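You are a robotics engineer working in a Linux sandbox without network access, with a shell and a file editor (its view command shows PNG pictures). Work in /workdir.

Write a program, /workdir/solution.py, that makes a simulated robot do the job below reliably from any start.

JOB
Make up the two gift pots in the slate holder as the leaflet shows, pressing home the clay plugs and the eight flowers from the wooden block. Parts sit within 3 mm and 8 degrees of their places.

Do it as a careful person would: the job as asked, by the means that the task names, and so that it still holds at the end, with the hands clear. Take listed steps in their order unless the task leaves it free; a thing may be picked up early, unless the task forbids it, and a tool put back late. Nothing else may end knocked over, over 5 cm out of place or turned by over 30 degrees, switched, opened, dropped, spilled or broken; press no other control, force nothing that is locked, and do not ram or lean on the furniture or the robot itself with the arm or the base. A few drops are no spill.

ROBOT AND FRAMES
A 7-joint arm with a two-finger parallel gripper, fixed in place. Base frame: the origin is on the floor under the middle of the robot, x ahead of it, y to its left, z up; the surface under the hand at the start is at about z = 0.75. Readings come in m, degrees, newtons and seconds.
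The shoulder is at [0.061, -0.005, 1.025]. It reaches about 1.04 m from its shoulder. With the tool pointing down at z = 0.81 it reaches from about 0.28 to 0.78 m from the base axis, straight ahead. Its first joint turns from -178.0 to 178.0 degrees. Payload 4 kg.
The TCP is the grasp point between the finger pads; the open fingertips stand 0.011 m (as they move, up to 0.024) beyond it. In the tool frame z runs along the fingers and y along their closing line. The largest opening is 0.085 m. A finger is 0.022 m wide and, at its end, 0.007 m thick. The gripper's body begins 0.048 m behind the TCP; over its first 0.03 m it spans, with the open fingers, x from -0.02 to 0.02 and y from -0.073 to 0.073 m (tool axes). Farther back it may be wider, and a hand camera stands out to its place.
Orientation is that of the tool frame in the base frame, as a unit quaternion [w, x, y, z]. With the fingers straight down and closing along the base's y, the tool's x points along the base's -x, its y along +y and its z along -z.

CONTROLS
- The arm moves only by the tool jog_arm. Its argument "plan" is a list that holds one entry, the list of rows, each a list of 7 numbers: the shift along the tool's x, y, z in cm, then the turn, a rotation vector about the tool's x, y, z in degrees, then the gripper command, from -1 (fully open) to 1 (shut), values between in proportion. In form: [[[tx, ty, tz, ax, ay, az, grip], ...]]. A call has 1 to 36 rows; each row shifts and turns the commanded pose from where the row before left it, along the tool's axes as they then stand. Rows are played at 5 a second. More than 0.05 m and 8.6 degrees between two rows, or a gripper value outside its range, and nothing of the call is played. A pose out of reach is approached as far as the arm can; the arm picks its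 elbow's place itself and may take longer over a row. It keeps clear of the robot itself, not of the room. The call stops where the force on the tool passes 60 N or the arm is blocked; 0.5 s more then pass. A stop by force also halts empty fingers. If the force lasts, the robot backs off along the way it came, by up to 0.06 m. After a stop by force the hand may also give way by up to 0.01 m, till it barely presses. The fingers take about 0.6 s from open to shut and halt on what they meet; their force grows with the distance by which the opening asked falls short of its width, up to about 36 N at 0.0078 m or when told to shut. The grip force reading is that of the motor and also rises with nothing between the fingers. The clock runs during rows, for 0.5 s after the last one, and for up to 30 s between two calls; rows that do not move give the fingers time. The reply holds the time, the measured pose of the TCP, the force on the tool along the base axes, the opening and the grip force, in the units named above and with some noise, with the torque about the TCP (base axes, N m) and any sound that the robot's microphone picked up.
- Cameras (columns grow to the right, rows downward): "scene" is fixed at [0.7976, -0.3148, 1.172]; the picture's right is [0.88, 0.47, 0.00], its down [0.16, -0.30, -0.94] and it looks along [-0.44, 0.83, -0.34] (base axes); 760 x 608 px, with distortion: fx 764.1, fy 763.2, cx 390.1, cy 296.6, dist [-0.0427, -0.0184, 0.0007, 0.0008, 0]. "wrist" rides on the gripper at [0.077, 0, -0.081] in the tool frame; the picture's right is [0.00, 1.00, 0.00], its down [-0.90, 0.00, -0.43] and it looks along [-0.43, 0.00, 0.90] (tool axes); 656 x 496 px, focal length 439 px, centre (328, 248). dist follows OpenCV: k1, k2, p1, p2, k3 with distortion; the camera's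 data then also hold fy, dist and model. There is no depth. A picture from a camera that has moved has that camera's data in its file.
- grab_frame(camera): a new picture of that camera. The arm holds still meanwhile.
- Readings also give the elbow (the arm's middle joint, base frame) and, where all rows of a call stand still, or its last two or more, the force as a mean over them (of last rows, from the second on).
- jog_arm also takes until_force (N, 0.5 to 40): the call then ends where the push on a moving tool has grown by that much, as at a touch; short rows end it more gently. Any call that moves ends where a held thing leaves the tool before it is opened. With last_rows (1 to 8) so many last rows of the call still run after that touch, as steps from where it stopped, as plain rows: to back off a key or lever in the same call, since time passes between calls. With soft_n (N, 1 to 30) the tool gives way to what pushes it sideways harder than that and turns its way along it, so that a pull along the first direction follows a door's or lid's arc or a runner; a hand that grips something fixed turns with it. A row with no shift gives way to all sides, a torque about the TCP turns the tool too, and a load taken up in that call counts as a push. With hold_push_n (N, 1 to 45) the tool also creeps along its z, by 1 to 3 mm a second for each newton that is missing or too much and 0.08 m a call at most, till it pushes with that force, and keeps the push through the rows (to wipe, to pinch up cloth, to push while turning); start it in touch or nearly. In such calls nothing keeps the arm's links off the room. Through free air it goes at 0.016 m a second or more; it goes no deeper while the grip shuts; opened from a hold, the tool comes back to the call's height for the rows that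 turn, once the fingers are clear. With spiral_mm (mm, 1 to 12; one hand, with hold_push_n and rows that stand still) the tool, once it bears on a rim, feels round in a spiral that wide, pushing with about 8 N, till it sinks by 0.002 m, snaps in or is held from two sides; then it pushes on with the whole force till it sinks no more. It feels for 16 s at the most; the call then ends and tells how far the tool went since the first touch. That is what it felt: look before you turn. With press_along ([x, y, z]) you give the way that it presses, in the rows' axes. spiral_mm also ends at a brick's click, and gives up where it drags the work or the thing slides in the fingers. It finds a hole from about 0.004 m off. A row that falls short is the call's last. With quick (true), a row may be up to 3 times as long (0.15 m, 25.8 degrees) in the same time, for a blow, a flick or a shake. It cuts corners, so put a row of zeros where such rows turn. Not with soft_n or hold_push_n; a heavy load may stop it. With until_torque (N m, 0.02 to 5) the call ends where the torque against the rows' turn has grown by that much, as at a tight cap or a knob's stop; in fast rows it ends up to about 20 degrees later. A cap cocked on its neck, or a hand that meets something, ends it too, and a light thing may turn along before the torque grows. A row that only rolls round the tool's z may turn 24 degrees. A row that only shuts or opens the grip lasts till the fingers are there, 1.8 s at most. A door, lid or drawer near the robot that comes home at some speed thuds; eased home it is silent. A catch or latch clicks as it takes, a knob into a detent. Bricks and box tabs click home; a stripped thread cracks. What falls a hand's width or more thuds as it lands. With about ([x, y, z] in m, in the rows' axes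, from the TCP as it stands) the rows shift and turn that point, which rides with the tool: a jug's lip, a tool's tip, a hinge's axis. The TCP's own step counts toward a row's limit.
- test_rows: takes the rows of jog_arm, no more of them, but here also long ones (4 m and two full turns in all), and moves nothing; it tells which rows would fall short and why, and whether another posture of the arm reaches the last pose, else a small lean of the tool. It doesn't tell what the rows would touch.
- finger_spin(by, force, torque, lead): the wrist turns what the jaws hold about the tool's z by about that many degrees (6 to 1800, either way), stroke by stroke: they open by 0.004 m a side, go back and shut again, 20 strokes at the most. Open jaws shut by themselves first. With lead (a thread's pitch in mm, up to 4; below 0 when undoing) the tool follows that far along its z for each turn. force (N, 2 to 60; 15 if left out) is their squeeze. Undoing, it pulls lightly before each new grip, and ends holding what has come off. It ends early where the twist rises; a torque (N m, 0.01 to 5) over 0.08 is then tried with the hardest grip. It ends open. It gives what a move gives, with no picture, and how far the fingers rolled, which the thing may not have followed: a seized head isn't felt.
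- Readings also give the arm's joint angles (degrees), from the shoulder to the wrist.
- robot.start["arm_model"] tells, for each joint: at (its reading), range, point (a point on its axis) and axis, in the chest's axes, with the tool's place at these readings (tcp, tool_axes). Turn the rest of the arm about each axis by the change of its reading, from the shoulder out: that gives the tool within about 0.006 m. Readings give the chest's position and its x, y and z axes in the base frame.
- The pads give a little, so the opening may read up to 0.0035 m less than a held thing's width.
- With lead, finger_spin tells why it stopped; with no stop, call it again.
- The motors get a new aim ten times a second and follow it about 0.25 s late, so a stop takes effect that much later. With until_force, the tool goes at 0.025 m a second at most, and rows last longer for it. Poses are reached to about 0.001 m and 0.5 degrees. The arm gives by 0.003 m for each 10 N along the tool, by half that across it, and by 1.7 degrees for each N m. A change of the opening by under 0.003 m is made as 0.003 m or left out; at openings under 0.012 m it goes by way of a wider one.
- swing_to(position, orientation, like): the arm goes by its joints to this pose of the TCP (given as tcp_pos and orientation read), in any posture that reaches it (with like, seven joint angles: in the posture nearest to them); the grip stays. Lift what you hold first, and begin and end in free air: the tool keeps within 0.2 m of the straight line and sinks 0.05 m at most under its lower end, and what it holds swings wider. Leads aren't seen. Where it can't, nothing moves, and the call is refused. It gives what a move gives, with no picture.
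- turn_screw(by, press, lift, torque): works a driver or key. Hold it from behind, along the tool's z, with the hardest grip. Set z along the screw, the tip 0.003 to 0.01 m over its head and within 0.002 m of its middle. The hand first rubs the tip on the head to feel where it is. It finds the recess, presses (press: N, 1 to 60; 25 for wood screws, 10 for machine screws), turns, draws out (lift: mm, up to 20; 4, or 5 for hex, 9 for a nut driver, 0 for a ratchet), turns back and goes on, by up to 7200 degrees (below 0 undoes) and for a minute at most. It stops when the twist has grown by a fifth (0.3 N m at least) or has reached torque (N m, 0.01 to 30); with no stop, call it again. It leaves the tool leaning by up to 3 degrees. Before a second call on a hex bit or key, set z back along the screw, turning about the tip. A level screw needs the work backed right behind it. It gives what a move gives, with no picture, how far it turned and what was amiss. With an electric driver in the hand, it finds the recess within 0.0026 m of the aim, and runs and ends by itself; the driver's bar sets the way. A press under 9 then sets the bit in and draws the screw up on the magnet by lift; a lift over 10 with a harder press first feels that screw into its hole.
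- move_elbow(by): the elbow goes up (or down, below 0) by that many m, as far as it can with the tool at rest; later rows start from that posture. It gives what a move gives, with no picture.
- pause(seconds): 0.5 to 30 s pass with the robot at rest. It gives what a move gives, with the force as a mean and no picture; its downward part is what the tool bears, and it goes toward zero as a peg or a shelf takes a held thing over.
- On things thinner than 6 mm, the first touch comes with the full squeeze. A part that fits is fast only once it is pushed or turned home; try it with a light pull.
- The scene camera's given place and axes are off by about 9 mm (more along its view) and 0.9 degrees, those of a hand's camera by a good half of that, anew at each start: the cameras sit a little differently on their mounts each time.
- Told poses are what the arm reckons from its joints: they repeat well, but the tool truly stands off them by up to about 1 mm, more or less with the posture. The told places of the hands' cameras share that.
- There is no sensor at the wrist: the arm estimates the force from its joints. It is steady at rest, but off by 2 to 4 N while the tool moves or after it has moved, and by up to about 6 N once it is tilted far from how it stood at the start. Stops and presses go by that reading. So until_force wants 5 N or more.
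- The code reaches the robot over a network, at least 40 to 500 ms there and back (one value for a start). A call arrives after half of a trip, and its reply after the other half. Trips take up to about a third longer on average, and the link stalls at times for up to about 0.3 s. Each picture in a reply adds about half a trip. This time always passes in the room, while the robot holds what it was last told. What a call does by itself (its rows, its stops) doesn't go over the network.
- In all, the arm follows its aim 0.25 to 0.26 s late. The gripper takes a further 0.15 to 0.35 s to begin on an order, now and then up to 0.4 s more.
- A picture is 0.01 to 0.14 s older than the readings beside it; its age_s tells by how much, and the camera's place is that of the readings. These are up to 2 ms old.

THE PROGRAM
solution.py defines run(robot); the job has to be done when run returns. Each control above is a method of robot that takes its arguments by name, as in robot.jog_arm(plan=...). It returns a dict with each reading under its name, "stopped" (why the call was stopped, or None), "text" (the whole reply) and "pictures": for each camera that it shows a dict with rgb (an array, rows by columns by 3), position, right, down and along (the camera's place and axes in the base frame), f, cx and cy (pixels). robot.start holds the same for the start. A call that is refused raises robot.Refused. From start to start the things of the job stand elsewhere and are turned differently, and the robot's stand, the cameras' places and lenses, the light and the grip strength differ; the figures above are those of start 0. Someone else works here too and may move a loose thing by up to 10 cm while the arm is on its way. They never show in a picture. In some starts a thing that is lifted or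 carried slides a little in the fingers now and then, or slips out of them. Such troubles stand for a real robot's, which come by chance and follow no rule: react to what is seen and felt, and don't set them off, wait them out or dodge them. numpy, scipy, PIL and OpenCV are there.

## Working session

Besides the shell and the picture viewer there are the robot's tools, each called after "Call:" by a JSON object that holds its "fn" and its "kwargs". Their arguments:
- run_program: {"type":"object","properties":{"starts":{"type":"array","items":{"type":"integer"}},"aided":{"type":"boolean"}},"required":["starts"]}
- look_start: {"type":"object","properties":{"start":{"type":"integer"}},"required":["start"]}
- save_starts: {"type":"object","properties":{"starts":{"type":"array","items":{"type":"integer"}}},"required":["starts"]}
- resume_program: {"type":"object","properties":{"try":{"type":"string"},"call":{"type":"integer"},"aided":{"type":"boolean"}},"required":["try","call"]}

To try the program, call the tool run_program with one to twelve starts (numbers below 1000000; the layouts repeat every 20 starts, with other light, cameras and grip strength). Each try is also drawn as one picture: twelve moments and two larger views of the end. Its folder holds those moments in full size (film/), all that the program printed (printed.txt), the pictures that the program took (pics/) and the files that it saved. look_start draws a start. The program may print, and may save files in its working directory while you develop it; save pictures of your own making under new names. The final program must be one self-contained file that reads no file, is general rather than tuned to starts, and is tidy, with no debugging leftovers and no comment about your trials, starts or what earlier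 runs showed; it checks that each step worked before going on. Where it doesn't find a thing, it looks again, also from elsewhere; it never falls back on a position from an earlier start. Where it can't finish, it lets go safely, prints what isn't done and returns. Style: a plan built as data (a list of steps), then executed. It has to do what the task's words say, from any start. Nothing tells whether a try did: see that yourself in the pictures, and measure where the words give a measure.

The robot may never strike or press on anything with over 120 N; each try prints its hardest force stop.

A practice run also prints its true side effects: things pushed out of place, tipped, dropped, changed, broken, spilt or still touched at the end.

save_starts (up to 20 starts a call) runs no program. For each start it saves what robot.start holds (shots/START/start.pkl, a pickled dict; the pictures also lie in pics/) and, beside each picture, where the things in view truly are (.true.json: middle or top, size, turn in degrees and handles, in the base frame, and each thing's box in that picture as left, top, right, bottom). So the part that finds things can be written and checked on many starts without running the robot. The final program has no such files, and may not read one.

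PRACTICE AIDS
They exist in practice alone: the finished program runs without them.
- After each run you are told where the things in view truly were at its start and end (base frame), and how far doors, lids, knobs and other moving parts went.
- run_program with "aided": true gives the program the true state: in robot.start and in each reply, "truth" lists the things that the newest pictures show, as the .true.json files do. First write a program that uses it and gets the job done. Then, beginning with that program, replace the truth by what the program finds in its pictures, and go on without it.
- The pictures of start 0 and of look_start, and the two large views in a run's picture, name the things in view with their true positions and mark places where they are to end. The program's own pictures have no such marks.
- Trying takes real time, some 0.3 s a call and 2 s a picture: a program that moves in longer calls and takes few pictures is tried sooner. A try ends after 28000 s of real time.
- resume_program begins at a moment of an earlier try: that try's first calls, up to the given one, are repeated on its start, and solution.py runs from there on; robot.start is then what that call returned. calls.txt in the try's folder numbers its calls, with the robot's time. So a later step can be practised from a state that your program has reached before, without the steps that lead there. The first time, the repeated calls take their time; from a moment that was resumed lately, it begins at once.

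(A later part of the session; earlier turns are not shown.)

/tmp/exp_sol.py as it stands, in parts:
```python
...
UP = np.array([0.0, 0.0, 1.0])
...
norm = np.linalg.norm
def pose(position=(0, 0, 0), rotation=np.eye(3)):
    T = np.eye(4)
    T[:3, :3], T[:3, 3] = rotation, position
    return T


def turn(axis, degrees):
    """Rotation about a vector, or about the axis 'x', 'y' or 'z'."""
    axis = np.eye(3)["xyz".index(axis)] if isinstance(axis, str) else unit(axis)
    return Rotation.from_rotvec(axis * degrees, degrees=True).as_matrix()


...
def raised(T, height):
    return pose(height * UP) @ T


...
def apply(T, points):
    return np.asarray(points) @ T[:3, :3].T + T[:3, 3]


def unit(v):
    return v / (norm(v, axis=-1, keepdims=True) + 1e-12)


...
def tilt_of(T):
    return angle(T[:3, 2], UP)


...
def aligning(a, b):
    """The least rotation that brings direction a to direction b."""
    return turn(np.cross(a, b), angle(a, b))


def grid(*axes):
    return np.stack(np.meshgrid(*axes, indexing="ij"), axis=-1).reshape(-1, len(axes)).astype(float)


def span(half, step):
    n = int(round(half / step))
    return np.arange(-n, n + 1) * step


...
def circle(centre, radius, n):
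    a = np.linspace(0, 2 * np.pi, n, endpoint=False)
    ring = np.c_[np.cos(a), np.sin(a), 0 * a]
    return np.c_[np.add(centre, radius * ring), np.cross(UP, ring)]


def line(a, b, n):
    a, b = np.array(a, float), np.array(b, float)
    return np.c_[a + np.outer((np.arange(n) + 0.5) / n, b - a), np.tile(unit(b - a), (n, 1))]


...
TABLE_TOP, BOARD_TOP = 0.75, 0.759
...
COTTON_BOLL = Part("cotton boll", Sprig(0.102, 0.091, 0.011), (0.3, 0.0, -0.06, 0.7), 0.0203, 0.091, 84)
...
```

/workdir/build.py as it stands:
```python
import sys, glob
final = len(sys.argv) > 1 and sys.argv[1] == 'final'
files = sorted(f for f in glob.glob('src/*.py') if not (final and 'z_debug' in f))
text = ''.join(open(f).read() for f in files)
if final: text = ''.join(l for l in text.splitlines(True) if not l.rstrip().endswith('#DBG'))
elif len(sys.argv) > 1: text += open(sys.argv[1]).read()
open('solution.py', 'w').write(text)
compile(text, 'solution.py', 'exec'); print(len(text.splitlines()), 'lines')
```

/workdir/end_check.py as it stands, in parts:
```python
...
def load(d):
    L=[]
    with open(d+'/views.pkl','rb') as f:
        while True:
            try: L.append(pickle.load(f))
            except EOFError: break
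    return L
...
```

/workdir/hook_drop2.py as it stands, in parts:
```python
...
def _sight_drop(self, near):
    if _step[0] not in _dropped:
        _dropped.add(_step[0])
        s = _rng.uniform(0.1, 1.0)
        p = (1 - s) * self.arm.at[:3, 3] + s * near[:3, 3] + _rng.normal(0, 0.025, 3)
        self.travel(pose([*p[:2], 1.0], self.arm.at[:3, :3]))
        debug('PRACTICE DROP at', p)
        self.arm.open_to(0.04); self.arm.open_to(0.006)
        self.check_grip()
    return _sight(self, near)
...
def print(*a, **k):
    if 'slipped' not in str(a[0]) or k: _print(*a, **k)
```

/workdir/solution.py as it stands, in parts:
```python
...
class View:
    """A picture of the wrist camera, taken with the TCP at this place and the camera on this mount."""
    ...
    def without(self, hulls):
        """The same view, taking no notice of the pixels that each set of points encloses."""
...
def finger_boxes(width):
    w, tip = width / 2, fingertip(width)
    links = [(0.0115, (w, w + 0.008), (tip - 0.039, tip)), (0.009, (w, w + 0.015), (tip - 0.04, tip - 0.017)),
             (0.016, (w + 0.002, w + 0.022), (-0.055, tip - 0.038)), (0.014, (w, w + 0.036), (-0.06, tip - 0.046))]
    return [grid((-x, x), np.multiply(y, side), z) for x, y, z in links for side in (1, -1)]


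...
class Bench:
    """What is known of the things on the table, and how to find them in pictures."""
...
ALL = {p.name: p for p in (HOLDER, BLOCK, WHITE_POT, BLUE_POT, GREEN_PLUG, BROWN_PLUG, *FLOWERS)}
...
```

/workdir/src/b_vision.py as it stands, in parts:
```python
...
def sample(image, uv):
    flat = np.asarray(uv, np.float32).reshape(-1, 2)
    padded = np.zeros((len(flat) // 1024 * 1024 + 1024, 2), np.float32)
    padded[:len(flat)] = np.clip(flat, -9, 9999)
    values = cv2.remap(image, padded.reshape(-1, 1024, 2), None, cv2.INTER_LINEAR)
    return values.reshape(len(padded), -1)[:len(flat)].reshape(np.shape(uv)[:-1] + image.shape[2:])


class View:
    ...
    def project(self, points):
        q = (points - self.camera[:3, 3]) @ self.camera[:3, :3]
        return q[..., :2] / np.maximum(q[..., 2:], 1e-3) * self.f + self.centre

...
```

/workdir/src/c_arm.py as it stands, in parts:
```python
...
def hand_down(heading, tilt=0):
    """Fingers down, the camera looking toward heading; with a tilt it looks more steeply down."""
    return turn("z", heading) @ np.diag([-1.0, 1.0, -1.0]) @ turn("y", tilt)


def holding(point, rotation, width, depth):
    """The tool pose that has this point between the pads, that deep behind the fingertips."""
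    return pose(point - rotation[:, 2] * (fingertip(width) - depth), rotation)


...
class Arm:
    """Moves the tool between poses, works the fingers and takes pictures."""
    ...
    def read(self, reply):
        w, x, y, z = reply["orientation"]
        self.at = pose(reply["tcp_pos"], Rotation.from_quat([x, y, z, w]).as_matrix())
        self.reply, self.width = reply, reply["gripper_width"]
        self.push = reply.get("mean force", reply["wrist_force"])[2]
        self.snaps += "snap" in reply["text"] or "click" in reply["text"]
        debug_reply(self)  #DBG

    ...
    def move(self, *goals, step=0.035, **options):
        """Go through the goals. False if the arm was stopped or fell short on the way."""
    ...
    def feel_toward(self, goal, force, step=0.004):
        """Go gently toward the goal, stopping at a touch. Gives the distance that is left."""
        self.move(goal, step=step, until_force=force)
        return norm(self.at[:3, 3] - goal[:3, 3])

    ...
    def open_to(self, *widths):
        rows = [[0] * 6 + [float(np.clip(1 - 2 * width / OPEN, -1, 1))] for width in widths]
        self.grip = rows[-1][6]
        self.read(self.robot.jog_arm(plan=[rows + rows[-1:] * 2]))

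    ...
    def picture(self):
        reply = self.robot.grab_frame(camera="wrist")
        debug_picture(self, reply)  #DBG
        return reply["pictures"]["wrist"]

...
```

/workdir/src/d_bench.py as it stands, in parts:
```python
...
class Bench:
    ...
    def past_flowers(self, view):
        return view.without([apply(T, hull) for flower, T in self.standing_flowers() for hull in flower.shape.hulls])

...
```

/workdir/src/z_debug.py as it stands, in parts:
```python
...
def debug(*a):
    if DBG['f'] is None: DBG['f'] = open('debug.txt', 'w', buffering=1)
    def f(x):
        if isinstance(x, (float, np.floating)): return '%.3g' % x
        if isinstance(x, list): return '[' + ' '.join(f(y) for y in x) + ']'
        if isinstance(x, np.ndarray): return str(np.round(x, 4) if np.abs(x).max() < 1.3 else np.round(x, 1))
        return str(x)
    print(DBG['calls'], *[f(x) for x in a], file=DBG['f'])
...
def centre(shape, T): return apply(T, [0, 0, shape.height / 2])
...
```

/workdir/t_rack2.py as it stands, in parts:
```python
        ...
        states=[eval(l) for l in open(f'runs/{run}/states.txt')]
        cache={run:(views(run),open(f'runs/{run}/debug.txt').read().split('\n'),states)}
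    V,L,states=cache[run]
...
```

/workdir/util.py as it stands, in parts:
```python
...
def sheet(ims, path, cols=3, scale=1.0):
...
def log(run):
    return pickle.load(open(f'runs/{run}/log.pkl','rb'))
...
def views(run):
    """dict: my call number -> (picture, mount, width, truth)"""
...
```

```bash
cd /workdir && cat > t_drop.py <<'EOF'
import sys,re
from util import *
ims=[]
for run in sys.argv[1:]:
    L=open(f'runs/{run}/debug.txt').read().split('\n'); V=views(run)
    drops=[i for i,l in enumerate(L) if 'PRACTICE' in l]+[len(L)]
    for a,b in zip(drops,drops[1:]):
        seg=L[a:b]; sb=[l for l in seg if 'SETBACK' in l][1:]
        finds=[l for l in seg if ' find ' in l]
        fits=[l for l in seg if re.match(r'\d+ fit (bunny|statice|cotton|straw)',l)]
        print(run[-3:],seg[0].split()[0],'|',finds[0][:60] if finds else '','|',fits[0][:120] if fits else '','|',sb[0][:45] if sb else 'ok',len(sb))
        if sb:
            n=int((fits or finds or sb)[0].split()[0])
            if n in V:
                im=V[n][0]['rgb'].copy(); cv2.putText(im,f'{run[-3:]} {n}',(5,30),0,1,(255,0,0),2); ims.append(im)
sheet(ims[:24],'v/a.png',6,0.5)
EOF
python3 t_drop.py 051_start142 051_start143 051_start144 051_start145
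```

```text
142 136 | 146 find bunny tail [0.761 0.755 0] | 149 fit bunny tail [0.5467 0.479  0.7546] yaw 88.1 tilt 85.0 score 0.619 err [-0.3 -2 -8.4] -0.941 104 | 151 SETBACK something is in the way to the bu 3
142 190 | 200 find bunny tail [0.781 0.762 0.747] | 203 fit bunny tail [0.5472 0.4797 0.7545] yaw 89.0 tilt 85.0 score 0.686 err [0.2 -1.3 -8.5] -6.97 104 | 205 SETBACK something is in the way to the bu 3
142 244 | 255 find bunny tail [0.777 0.774 0.752] | 258 fit bunny tail [0.5475 0.4793 0.7545] yaw 90.3 tilt 85.0 score 0.658 err [0.5 -1.7 -8.5] -5.69 104 | 260 SETBACK something is in the way to the bu 3
142 299 | 309 find statice sprig [0.555] | 313 fit statice sprig [0.5386 0.3181 0.7869] yaw 102.9 tilt 84.0 score 0.507 err [1.6 -4.9 -2.1] -27.1 84 | 341 SETBACK the statice sprig does not stay i 3
142 403 | 413 find statice sprig [0.573 0] | 417 fit statice sprig [0.5397 0.3153 0.7877] yaw 99.9 tilt 84.0 score 0.549 err [0.7 -4.7 -1.3] -27.1 84 | 444 SETBACK the statice sprig does not stay i 3
142 502 | 512 find statice sprig [0.669 0.626 0] | 516 fit statice sprig [0.5515 0.3194 0.7872] yaw 96.7 tilt 84.0 score 0.576 err [0.5 -4.6 -1.8] -28.3 84 | 518 SETBACK something is in the way to the st 3
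142 593 | 603 find cotton boll [0.677 0 0] | 606 fit cotton boll [0.5483 0.4858 0.7564] yaw 116.8 tilt 84.0 score 0.657 err [-0.7 0.8 -7.6] -13.2 95 | 608 SETBACK something is in the way to the co 3
142 647 | 658 find straw flower [0] |  | 667 SETBACK out of reach 3
143 130 | 140 find bunny tail [0.791 0.686 0] | 143 fit bunny tail [0.4471 0.3886 0.7638] yaw 57.8 tilt 85.0 score 0.516 err [0.1 1.6 0.8] 17.8 85 | ok 0
143 183 | 193 find bunny tail [0.754 0 0] | 196 fit bunny tail [0.5395 0.4148 0.7631] yaw 24.4 tilt 85.0 score 0.636 err [0.5 0.8 0.1] 18.4 85 | 198 SETBACK something is in the way to the bu 3
143 237 | 247 find bunny tail [0.776 0.771 0] | 250 fit bunny tail [0.4636 0.3997 0.7634] yaw 93.0 tilt 85.0 score 0.679 err [-0.4 1.7 0.4] -28 85 | ok 0
143 293 | 303 find statice sprig [0] |  | 319 SETBACK the statice sprig is not to be se 3
143 380 | 390 find statice sprig [0.529 0.524] | 395 fit statice sprig [0.4855 0.4023 0.7639] yaw 101.6 tilt 84.0 score 0.515 err [-1.5 4.3 -0.1] -27.4 84 | ok 0
143 436 | 446 find statice sprig [0.593 0 0] | 449 fit statice sprig [0.4334 0.547  0.7638] yaw 52.0 tilt 84.0 score 0.46 err [0.4 1 -0.2] 28 84 | 463 SETBACK the statice sprig does not stay i 3
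143 526 | 536 find cotton boll [0.771 0.58 0] | 539 fit cotton boll [0.4848 0.3888 0.7651] yaw -165.1 tilt 84.0 score 0.722 err [-1.2 0.8 0.1] -28.1 84 | 541 SETBACK something is in the way to the co 1
143 587 | 597 find straw flower [0.728 0.727 0] | 600 fit straw flower [0.4855 0.4482 0.7653] yaw -60.0 tilt 84.0 score 0.652 err [2.5 -2.8 0.3] -27 84 | ok 0
144 118 | 128 find bunny tail [0 0 0] | 133 fit bunny tail [0.4591 0.242  0.7876] yaw -23.4 tilt 85.0 score 0.466 err [-1.9 2 9.6] -13.4 59 | 151 SETBACK the bunny tail does not stay in s 3
144 222 | 232 find bunny tail [0.749 0.584 0] | 235 fit bunny tail [0.5445 0.2328 0.7873] yaw -58.9 tilt 85.0 score 0 err [0.5 -0.2 -0.7] 18.1 85 | 249 SETBACK the bunny tail does not stay in s 3
144 313 | 323 find bunny tail [0.743 0.667 0] | 326 fit bunny tail [0.5561 0.3347 0.7631] yaw -39.2 tilt 85.0 score 0.583 err [1.1 0.7 0.1] 27.8 85 | 328 SETBACK something is in the way to the bu 3
144 369 | 379 find statice sprig [0.671 0.671 0.593] | 382 fit statice sprig [0.4069 0.2177 0.7637] yaw -104.0 tilt 84.0 score 0.622 err [-0.1 -3.3 -0.3] -15 84 | 421 SETBACK the statice sprig stood askew in  1
144 447 | 457 find statice sprig [0] |  | 473 SETBACK the statice sprig is not to be se 3
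144 537 | 547 find statice sprig [0.643 0.643 0] | 550 fit statice sprig [0.4215 0.2202 0.7637] yaw -116.6 tilt 84.0 score 0.612 err [-0.5 0.2 -0.3] -26.6 84 | 552 SETBACK something is in the way to the st 1
144 599 | 609 find cotton boll [0.741 0 0] | 612 fit cotton boll [0.5442 0.3275 0.7653] yaw 169.1 tilt 84.0 score 0.607 err [-0.8 0.5 -6.7] 25.1 93 | 640 SETBACK the green plug does not stay in s 3
144 710 | 720 find straw flower [0.647 0.62] | 723 fit straw flower [0.5017 0.2173 0.7893] yaw -18.2 tilt 84.0 score 0.585 err [3.7 0.3 1.3] -26.2 82 | ok 0
145 181 | 192 find bunny tail [0.796 0.796 0] | 195 fit bunny tail [ 0.4726 -0.126   0.7634] yaw 15.3 tilt 85.0 score 0.65 err [2.6 1 0.4] 17.3 85 | 245 SETBACK the bunny tail stood askew in its 1
145 276 | 286 find bunny tail [0.704 0 0] | 289 fit bunny tail [ 0.3519 -0.0307  0.7632] yaw 148.2 tilt 85.0 score 0.708 err [-0.1 0.3 0.2] 17.2 85 | 333 SETBACK the bunny tail is not to be seen 1
145 350 | 360 find bunny tail [0.746 0 0] | 363 fit bunny tail [ 0.4247 -0.0116  0.7912] yaw -39.0 tilt 85.0 score 0 err [3.7 -2.6 -43.8] -27 83 | 377 SETBACK the bunny tail does not stay in s 2
145 415 | 426 find statice sprig [0.606] | 429 fit statice sprig [ 0.4993 -0.1541  0.7635] yaw -18.6 tilt 84.0 score 0.469 err [1.3 -0.1 -0.5] 14.4 84 | 445 SETBACK the statice sprig does not stay i 3
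145 517 | 528 find statice sprig [0.583 0.543] | 531 fit statice sprig [ 0.4983 -0.154   0.7637] yaw -16.8 tilt 84.0 score 0.502 err [0.3 0 -0.3] 16.2 84 | 543 SETBACK something is in the way to the st 3
145 609 | 619 find statice sprig [0.609 0] | 622 fit statice sprig [ 0.4983 -0.1539  0.7633] yaw -18.2 tilt 84.0 score 0.466 err [0.3 0.1 -0.7] 14.8 84 | 636 SETBACK the statice sprig does not stay i 3
145 696 | 707 find cotton boll [0.811 0.811 0] | 710 fit cotton boll [ 0.3249 -0.0222  0.7651] yaw 32.9 tilt 84.0 score 0.712 err [0.9 0.8 1.1] 13.9 83 | 722 SETBACK the stem of the cotton boll is no 3
145 746 | 757 find straw flower [0] | 766 fit straw flower [ 0.4472 -0.0634  0.7935] yaw 103.1 tilt 84.0 score 0.563 err [-0.8 -0.4 -6.5] -24.9 37 | 768 SETBACK something is in the way to the st 3
```

View /workdir/v/a.png

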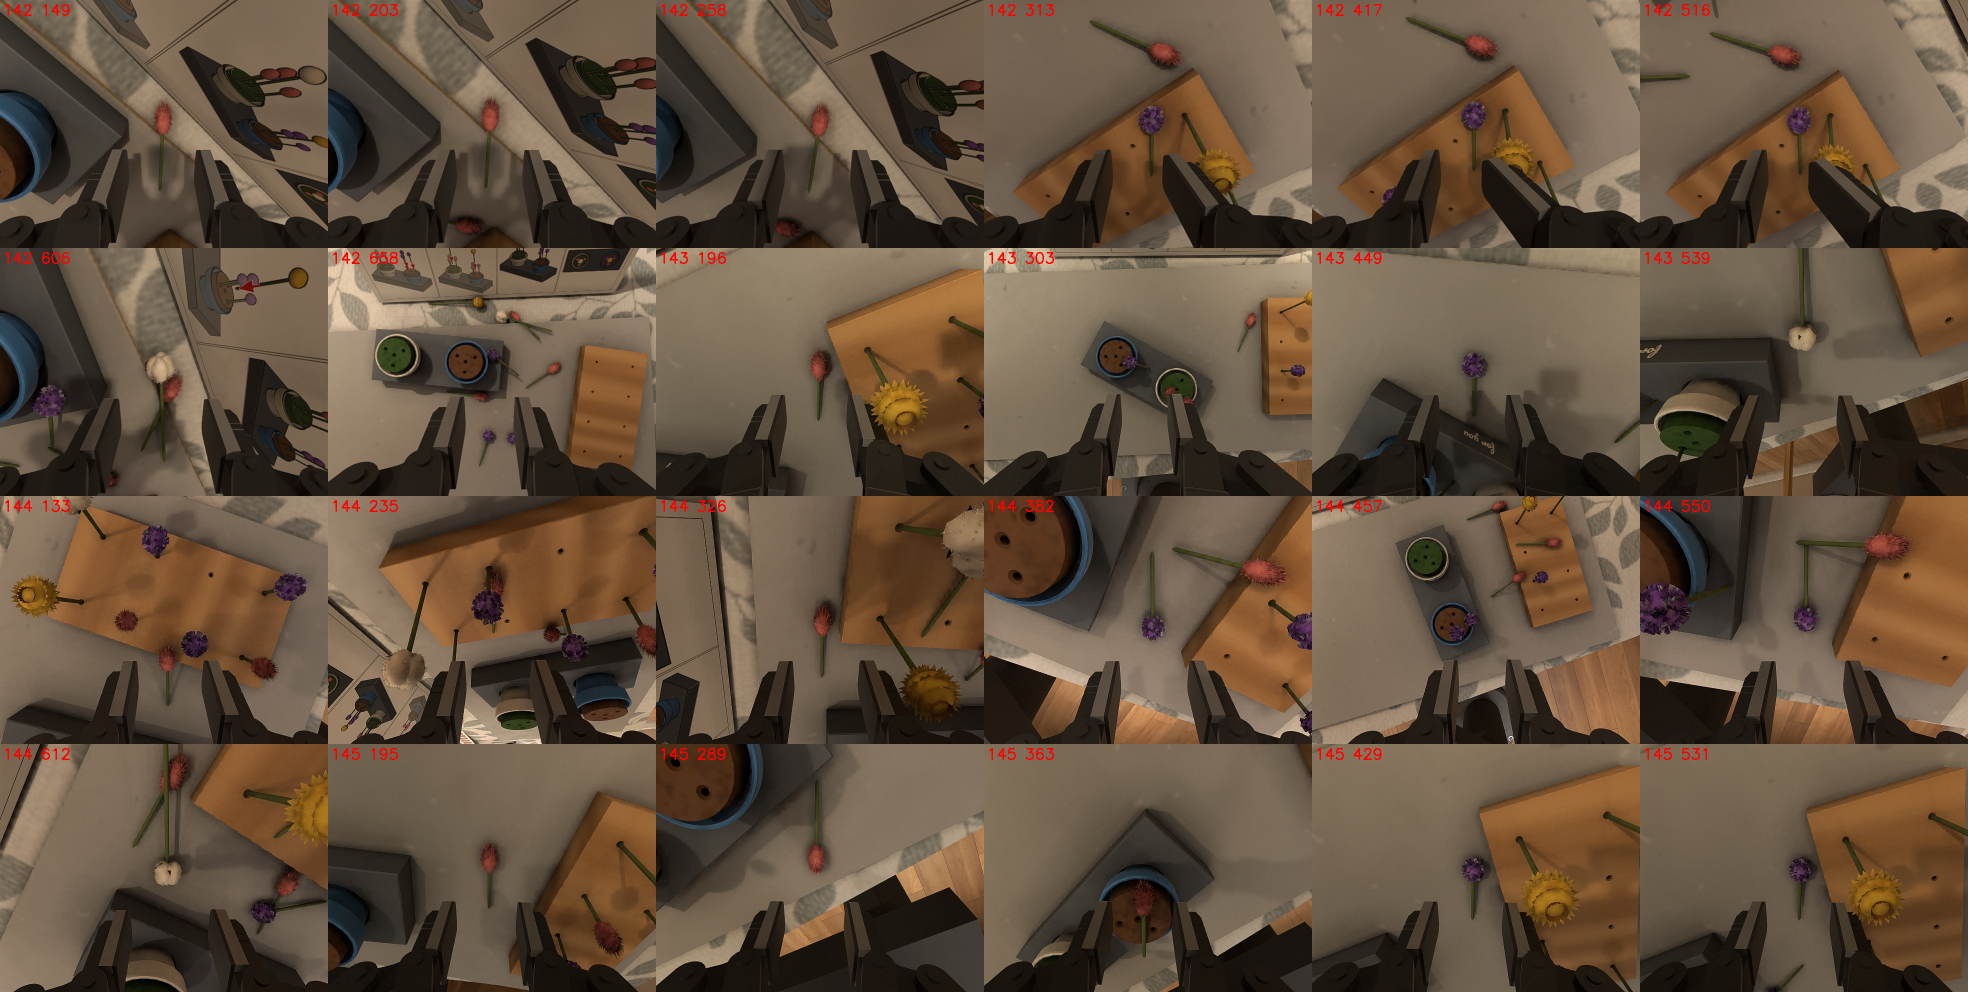

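```bash
cd /workdir && grep -E "^19[2-9] " runs/051_start145/debug.txt | cut -c1-170; cat > exp.py <<'EOF'

def run(robot):
    arm = Arm(robot)
    T = pose([0.4726, -0.126, 0.7634], turn('z', 15.3) @ turn('y', 85)) @ pose([0, 0, -0.0365])
    p = apply(T, [0, 0, 0.0615 - 0.027]); p[2] = BOARD_TOP + 0.0012
    arm.open_to(0.014)
    g = min((holding(p, hand_down(h), 0.003, 0) for h in (15.3, 195.3)), key=lambda S: norm(S[:3,:3]-arm.at[:3,:3]))
    arm.move(raised(g, 0.03)); print(arm.feel_toward(g, 6))
    arm.open_to(0.007, 0.004, 0.001); print(arm.width, arm.reply['gripper_force'], arm.reply['text'][-200:])
    arm.move(raised(g, 0.06)); arm.picture(); print(arm.width, arm.reply['gripper_force'])
    arm.move(raised(g, 0.003)); arm.open_to(0.014); arm.move(raised(g, 0.07)); arm.picture()
EOF
python3 build.py exp.py
```

```text
192 find bunny tail [0.796 0.796 0]
193   jog 383 [ 401.9 -118.4 1053.3] F [0.9 -0.4 1.2] w 35.2 g 0.1 J [ 18 119  15  47 -28]
193 choose [ 0.4991 -0.1196  0.7842] roll 30.7 lean 8 gap 0.00858 cost 3.25
194   jog 387 [ 498.6 -119.   853.6] F [0.2 0.1 0.8] w 35.2 g 0 J [ 24  94 -12  58  40]
195   direct 0.65 searched 0.615
195 fit bunny tail [ 0.4726 -0.126   0.7634] yaw 15.3 tilt 85.0 score 0.65 err [2.6 1 0.4] 17.3 85
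196   jog 388 [ 505.9 -116.9  833.7] F [0.7 -1.8 -0.1] w 35.2 g 0 J [ 23  94 -12  56  40]
197   jog 392 [ 498.7 -119.1  785. ] F [-1.7 -0.1 0.6] w 35.2 g 0 J [ 21  97 -14  48  41]
197 centre -0.225
198   jog 394 [ 498.7 -119.1  785.2] F [-1.8 -0.1 0.6] w 13.1 g 16 J [ 21  97 -14  48  41]
199   jog 395 [ 498.7 -119.   804.9] F [0.9 0.1 -0.9] w 13.1 g 16.3 J [ 23  97 -14  51  42]
199 choose [ 0.347  -0.3402  0.8209] roll -40.4 lean 52.2 gap 0.00975 cost 5.49
199 choose [ 0.3162 -0.3224  0.953 ] roll 21.5 lean 25 gap 0.12 cost 0.153
1565 lines
```

Call:
{"fn": "resume_program", "kwargs": {"try": "051_start145", "call": 195}}

```text
start 145: the program ran to its end; ended at 400 s after 10 calls; force stops 0; side effects: none; picture: runs/052_start145/film.png
truly, at the start (base frame, m): slate pot holder middle [0.419, 0.043, 0.774], turned -82.0 degrees; white gift pot middle [0.456, 0.404, 0.776], turned 180.0 degrees; blue gift pot middle [0.309, 0.287, 0.786], turned -60.0 degrees; green clay plug middle [0.613, 0.154, 0.788], turned 151.0 degrees; wired bunny tail middle [0.393, -0.202, 0.801], turned -90.0 degrees; wired bunny tail middle [0.443, -0.262, 0.801], turned -90.0 degrees; wired bunny tail middle [0.493, -0.203, 0.801], turned -90.0 degrees; wired cotton boll middle [0.542, -0.262, 0.815], turned -90.0 degrees; brown clay plug middle [0.365, 0.412, 0.772], turned -108.0 degrees; wired statice sprig middle [0.393, -0.262, 0.798], turned -90.0 degrees; wired statice sprig middle [0.443, -0.202, 0.798], turned -90.0 degrees; wired statice sprig middle [0.493, -0.262, 0.798], turned -90.0 degrees; wired straw flower middle [0.542, -0.202, 0.814], turned -90.0 degrees; statice sprig middle [0.591, 0.499, 0.793], turned 180.0 degrees; grey project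 board middle [0.469, 0.018, 0.754], turned -90.0 degrees
truly, at the end (base frame, m): slate pot holder middle [0.419, 0.043, 0.774], turned -82.0 degrees; white gift pot middle [0.412, 0.094, 0.796], turned 125.0 degrees; blue gift pot middle [0.426, -0.008, 0.796], turned -112.0 degrees; green clay plug middle [0.412, 0.094, 0.802], turned 157.0 degrees; wired bunny tail middle [0.393, -0.202, 0.801], turned -90.0 degrees; wired bunny tail middle [0.469, -0.126, 0.763], turned -62.0 degrees; wired bunny tail middle [0.493, -0.203, 0.801], turned -90.0 degrees; wired cotton boll middle [0.542, -0.262, 0.815], turned -90.0 degrees; brown clay plug middle [0.426, -0.008, 0.802], turned 158.0 degrees; wired statice sprig middle [0.393, -0.262, 0.798], turned -90.0 degrees; wired statice sprig middle [0.443, -0.202, 0.798], turned -90.0 degrees; wired statice sprig middle [0.493, -0.262, 0.798], turned -90.0 degrees; wired straw flower middle [0.542, -0.202, 0.814], turned -90.0 degrees; flower block middle [0.468, -0.232, 0.771], turned -90.0 degrees; grey project board middle [0.469, 0.018, 0.754], turned -90.0 degrees; gift pot pair leaflet middle [0.765, 0.0, 0.883], turned -90.0 degrees
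0.00048712492830756826
0.0029 21.1 .9, 50.2]
elbow: [0.322, -0.03, 1.3531]
joints allow a turn about the tool's z of: [270.0, -200.0]
chest position: [0.0, 0.0001, 1.0249]
chest axes: [[1.0, 0.0, 0.0], [0.0, 1.0, 0.0], [0.0, 0.0, 1.0]]
0.0029 20.6
```

```bash
cd /workdir && python3 build.py && cat > t_loc.py <<'EOF'
import sys,re,time,pickle
from solution import *
import solution
from util import views as load, sheet
solution.debug=lambda *a: None
class R: pass
def cases(runs):
    for run in runs:
        L=open(f'runs/{run}/debug.txt').read().split('\n'); V=load(run)
        St=[eval(l) for l in open(f'runs/{run}/states.txt')]
        drops=[i for i,l in enumerate(L) if 'PRACTICE' in l]+[len(L)]
        for a,b in zip(drops,drops[1:]):
            seg=L[a:b]; n0=int(seg[0].split()[0])
            S=[s for s in St if s['call']>n0][0]
            name=[n for n in ('bunny tail','statice sprig','cotton boll','straw flower') if S['step'].startswith(n[:5])][0]
            bench=Bench(); A=np.array
            bench.board,bench.grey=A(S['board']),A(S['grey']); bench.poses={ALL[p]:A(T) for p,T in S['poses'].items()}
            bench.seated={ALL[p]:s for p,s in S['seated'].items()}; bench.rack={h:ALL[f] for h,f in S['rack'].items()}; bench.planted={(ALL[p],h):ALL[f] for (p,h),f in S['planted'].items()}
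            ns=[n for n in V if n>S['call']][:4]; vs=[]; truth={}
            for n in ns:
                p,mount,w,t=V[n]; v=View(p,p['tcp'],mount); vs.append(v.without([apply(v.tool,box) for box in finger_boxes(w)]))
                for x in t:
                    if x['name'].startswith('wired '+name) and x['tilt']>5: truth[tuple(np.round(x['centre'],2))]=x
            yield run[-3:],ns,ALL[name],bench,vs,list(truth.values())
if __name__=='__main__':
    ims=[]
    for k,(run,ns,flower,bench,vs,truth) in enumerate(cases(['051_start143','051_start144'])):
        if k not in (1,3,6,8,9,15): continue
        v=vs[2]; log=np.log(cv2.GaussianBlur(v.rgb,(0,0),0.8)+4)
        g=log@np.float32([-1.1,1.9,-1.1]); th=cv2.morphologyEx(g,cv2.MORPH_TOPHAT,cv2.getStructuringElement(cv2.MORPH_ELLIPSE,(11,11)))
        ims+=[np.uint8(v.rgb),np.uint8(np.clip(th*400,0,255))]
    sheet(ims,'v/a.png',4,0.75)
EOF
python3 t_loc.py
```

```text
1554 lines
```

View /workdir/v/a.png

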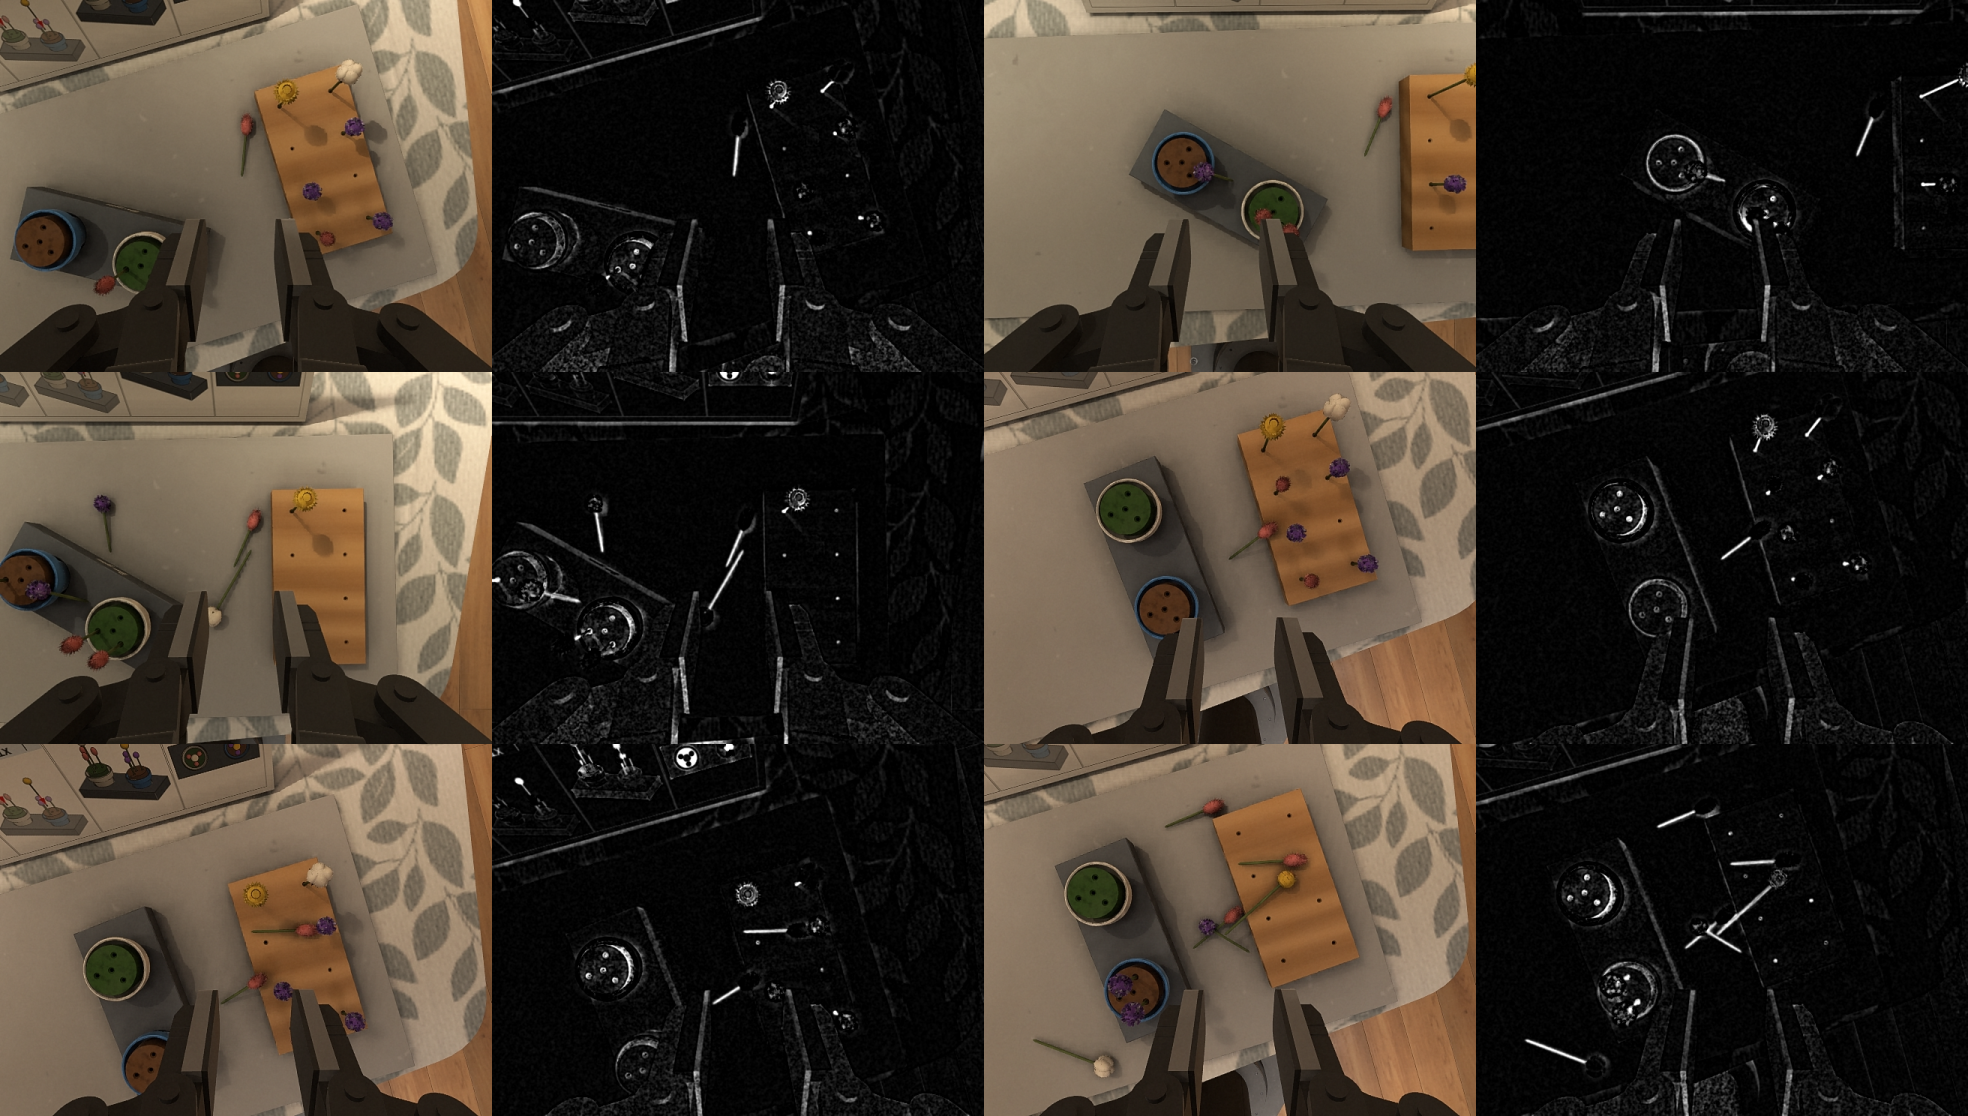

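```bash
cd /workdir && cat > t_loc2.py <<'EOF'
from t_loc import *
def standing_out(image, width):
    """By how much each pixel exceeds its surroundings, for features less than this many pixels wide."""
    return cv2.morphologyEx(np.float32(image), cv2.MORPH_TOPHAT, cv2.getStructuringElement(cv2.MORPH_ELLIPSE, (int(width) | 1,) * 2))

def flower_signs(self, flower, view):
    log = np.log((view.smooth + 4) / (self.grey + 4))
    hue = np.stack([log.mean(axis=-1), log[..., 0] - log[..., 1], log[..., 2] - log[..., 1]], axis=-1)
    pixels = view.f / (view.camera[2, 3] - BOARD_TOP - 0.01)
    colour = np.array(flower.colour[:3]); way = colour * [0.2, 1, 1] if flower is not COTTON_BOLL else colour
    leeway = [flower.colour[3]] + 2 * [0.22 + 0.25 * np.hypot(*colour[1:3])]
    like = norm((hue - colour) / leeway, axis=-1) < 1
    head = like * np.minimum(standing_out(hue @ way / (colour @ way), 3.2 * flower.shape.radius * pixels) / 0.5, 1)
    head = cv2.GaussianBlur(np.float32(head), (0, 0), 0.5 * flower.shape.radius * pixels)
    stem = np.minimum(standing_out(hue @ [-0.3, -1, -1], 0.008 * pixels) / 0.3, 1)
    stem = cv2.GaussianBlur(stem, (0, 0), 0.0008 * pixels)
    return np.dstack([head, stem, np.ones_like(stem)]) * view.clear[..., None]

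def find_flower(self, flower, views, near=None):
    views = [self.past_flowers(v) for v in views]
    signs = [flower_signs(self, flower, v) for v in views]
    def seen(points, channel):
        total = sum(sample(s, v.project(points)) for s, v in zip(signs, views))
        return total[..., channel] / np.maximum(total[..., 2], 2)
    def score(heads, axes):
        along = np.r_[np.linspace(flower.shape.height - flower.waist + 0.004, flower.waist - 0.002, 14), flower.waist + 0.003]
        stem = seen(heads[:, None] - axes[:, None] * along[:, None], 1)
        return seen(heads, 0) * (stem[:, :-1].mean(axis=1) - stem[:, -1] / 14)
    points = apply(self.board, grid(span(0.49, 0.005), span(0.24, 0.005), np.arange(0.005, 0.17, 0.005)))
    merit = seen(points, 0); random = np.random.default_rng(0); found = []
    points, merit = points[merit > 0.25], merit[merit > 0.25]
    for _ in range(12):
        if not len(points): break
        head = points[merit.argmax()]; far = norm(points - head, axis=1) > 0.012
        points, merit = points[far], merit[far]
        axes = unit(random.normal(size=(8000, 3))); axes = axes[head[2] - axes[:, 2] * flower.waist > TABLE_TOP - 0.005]
        axis = axes[score(np.tile(head, (len(axes), 1)), axes).argmax()]
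        for spread in np.geomspace(0.003, 0.0003, 12):
            shifts = random.normal(0, spread, (2, 500, 3)); shifts[:, 0] = 0
            heads = head + shifts[0]; axes = unit(axis * flower.waist + shifts[0] - shifts[1])
            s = score(heads, axes); head, axis = heads[s.argmax()], axes[s.argmax()]
        found.append((pose(head - axis * flower.waist, aligning(UP, axis)), s.max(), seen(head[None], 0)[0]))
    return sorted(found, key=lambda f: -f[1])
if __name__=='__main__':
  for run,ns,flower,bench,vs,truth in cases(['051_start142','051_start143','051_start144','051_start145']):
    t0=time.time(); F=find_flower(bench,flower,vs[:int(sys.argv[1])]); out=[]
    for T,s,h in F:
        c=centre(flower.shape,T); t=min(truth,key=lambda t:norm(c-t['centre'])) if truth else None
        e=(c-t['centre'])*1000 if t else np.ones(3)*99
        out.append((s,h,e,tilt_of(T)-(t['tilt'] if t else 0),t and t['tilt']))
    false=[o[0] for o in out if norm(o[2])>15]
    if not out: print(run,ns[0],flower.name[:5],'none',truth); continue
    s,h,e,dt,tt=out[0]
    print(run,ns[0],flower.name[:5],'score %.2f head %.2f'%(s,h),'err',np.round(e,1),'dtilt %.1f'%dt,tt,'false %.2f'%max(false+[0]),'%.1fs'%(time.time()-t0))
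EOF
python3 t_loc2.py 4
```

```text
142 142 bunny score 0.84 head 0.91 err [ 0.3 -0.2 -2. ] dtilt 0.7 104 false 0.31 1.0s
142 196 bunny score 0.86 head 0.90 err [ 0.6  0.1 -0.1] dtilt -1.5 85 false 0.32 0.9s
142 251 bunny score 0.87 head 0.91 err [ 0.5 -0.  -0.2] dtilt -0.4 85 false 0.69 0.8s
142 305 stati score 0.84 head 0.92 err [ 0.4 -1.1  0.7] dtilt -6.4 84 false 0.36 0.9s
142 409 stati score 0.85 head 0.92 err [-0.3 -1.4  0.6] dtilt -6.3 84 false 0.46 0.9s
142 508 stati score 0.85 head 0.90 err [ 1.2  0.7 -1. ] dtilt 2.4 84 false 0.00 0.9s
142 599 cotto score 0.46 head 0.80 err [126.5 -63.4  -9.9] dtilt -6.8 95 false 0.46 1.2s
142 654 straw score 0.65 head 0.75 err [ 0.9 -0.5  3.2] dtilt -3.0 84 false 0.55 0.9s
143 136 bunny score 0.85 head 0.92 err [0.3 1.3 0.1] dtilt -0.2 85 false 0.19 0.9s
143 189 bunny score 0.90 head 0.94 err [1.1 0.4 1.3] dtilt -1.3 85 false 0.25 1.0s
143 243 bunny score 0.91 head 0.94 err [ 1.3  0.8 -0. ] dtilt 0.1 85 false 0.00 0.8s
143 299 stati score 0.76 head 0.91 err [ 1.  -2.4  2.9] dtilt -4.6 31 false 0.67 0.8s
143 386 stati score 0.82 head 0.88 err [ 0.6  0.3 -2.2] dtilt -2.3 84 false 0.33 0.9s
143 442 stati score 0.81 head 0.87 err [ 0.5 -0.  -0.6] dtilt -2.1 84 false 0.43 0.9s
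143 532 cotto score 0.50 head 0.63 err [129.1 150.6  -4.6] dtilt -2.5 84 false 0.50 1.3s
143 593 straw score 0.71 head 0.74 err [ 1.1 -0.2  0.6] dtilt -0.1 84 false 0.38 1.0s
144 124 bunny score 0.61 head 0.65 err [2.2 0.4 2.3] dtilt 0.1 59 false 0.45 0.7s
144 228 bunny score 0.70 head 0.73 err [ 1.2 -0.4  1. ] dtilt 0.4 85 false 0.23 1.0s
144 319 bunny score 0.89 head 0.93 err [ 0.2  0.6 -0.3] dtilt -0.0 85 false 0.00 0.9s
144 375 stati score 0.79 head 0.88 err [ 1.   1.5 -2.8] dtilt -18.9 84 false 0.25 1.0s
144 453 stati score 0.53 head 0.79 err [-9.5  6.7 32.4] dtilt 156.9 12 false 0.53 0.8s
144 543 stati score 0.83 head 0.86 err [ 0.5  1.2 -2.7] dtilt 2.2 84 false 0.56 1.1s
144 605 cotto score 0.54 head 0.94 err [127.5  10.8 -16.7] dtilt -5.7 93 false 0.54 1.2s
144 716 straw score 0.79 head 0.84 err [1.9 0.7 1.9] dtilt -1.5 82 false 0.27 1.0s
145 188 bunny score 0.88 head 0.94 err [ 0.6 -0.3 -0.2] dtilt -0.4 85 false 0.28 0.9s
145 282 bunny score 0.89 head 0.93 err [ 0.1  0.2 -0.7] dtilt -0.7 85 false 0.28 0.9s
145 356 bunny score 0.50 head 0.67 err [ 5.2 -5.3  1.9] dtilt 4.6 83 false 0.29 0.9s
145 422 stati score 0.81 head 0.88 err [-1.3  0.1 -0.7] dtilt -3.3 84 false 0.22 1.0s
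145 524 stati score 0.86 head 0.92 err [ 0.4 -0.5 -0.2] dtilt -1.0 84 false 0.27 0.9s
145 615 stati score 0.86 head 0.91 err [ 0.6 -0.4 -0.2] dtilt -1.3 84 false 0.70 0.9s
145 703 cotto score 0.83 head 0.90 err [-13.3  -8.4   0.3] dtilt 24.8 83 false 0.83 1.2s
145 753 straw score 0.83 head 0.91 err [ 0.2 -1.   0.3] dtilt -1.1 37 false 0.57 1.0s
```

```bash
cd /workdir && cat > t_loc3.py <<'EOF'
from t_loc2 import *
ims=[]
for run,ns,flower,bench,vs,truth in cases(['051_start142','051_start143','051_start144','051_start145']):
    if flower is not COTTON_BOLL: continue
    F=find_flower(bench,flower,vs)
    for v in vs[2:4]:
        im=np.uint8(v.rgb).copy()
        for T,s,h in F[:2]:
            a,b=v.project(apply(T,[0*UP,flower.waist*UP])).astype(int); cv2.line(im,tuple(a),tuple(b),(0,255,255),1); cv2.circle(im,tuple(b),6,(255,0,0),1)
        S=flower_signs(bench,flower,bench.past_flowers(v))
        ims+=[im,np.uint8(np.dstack([S[...,0],S[...,1],S[...,0]])*255)]
sheet(ims,'v/a.png',4,0.7)
EOF
python3 t_loc3.py
```

```text
(no output)
```

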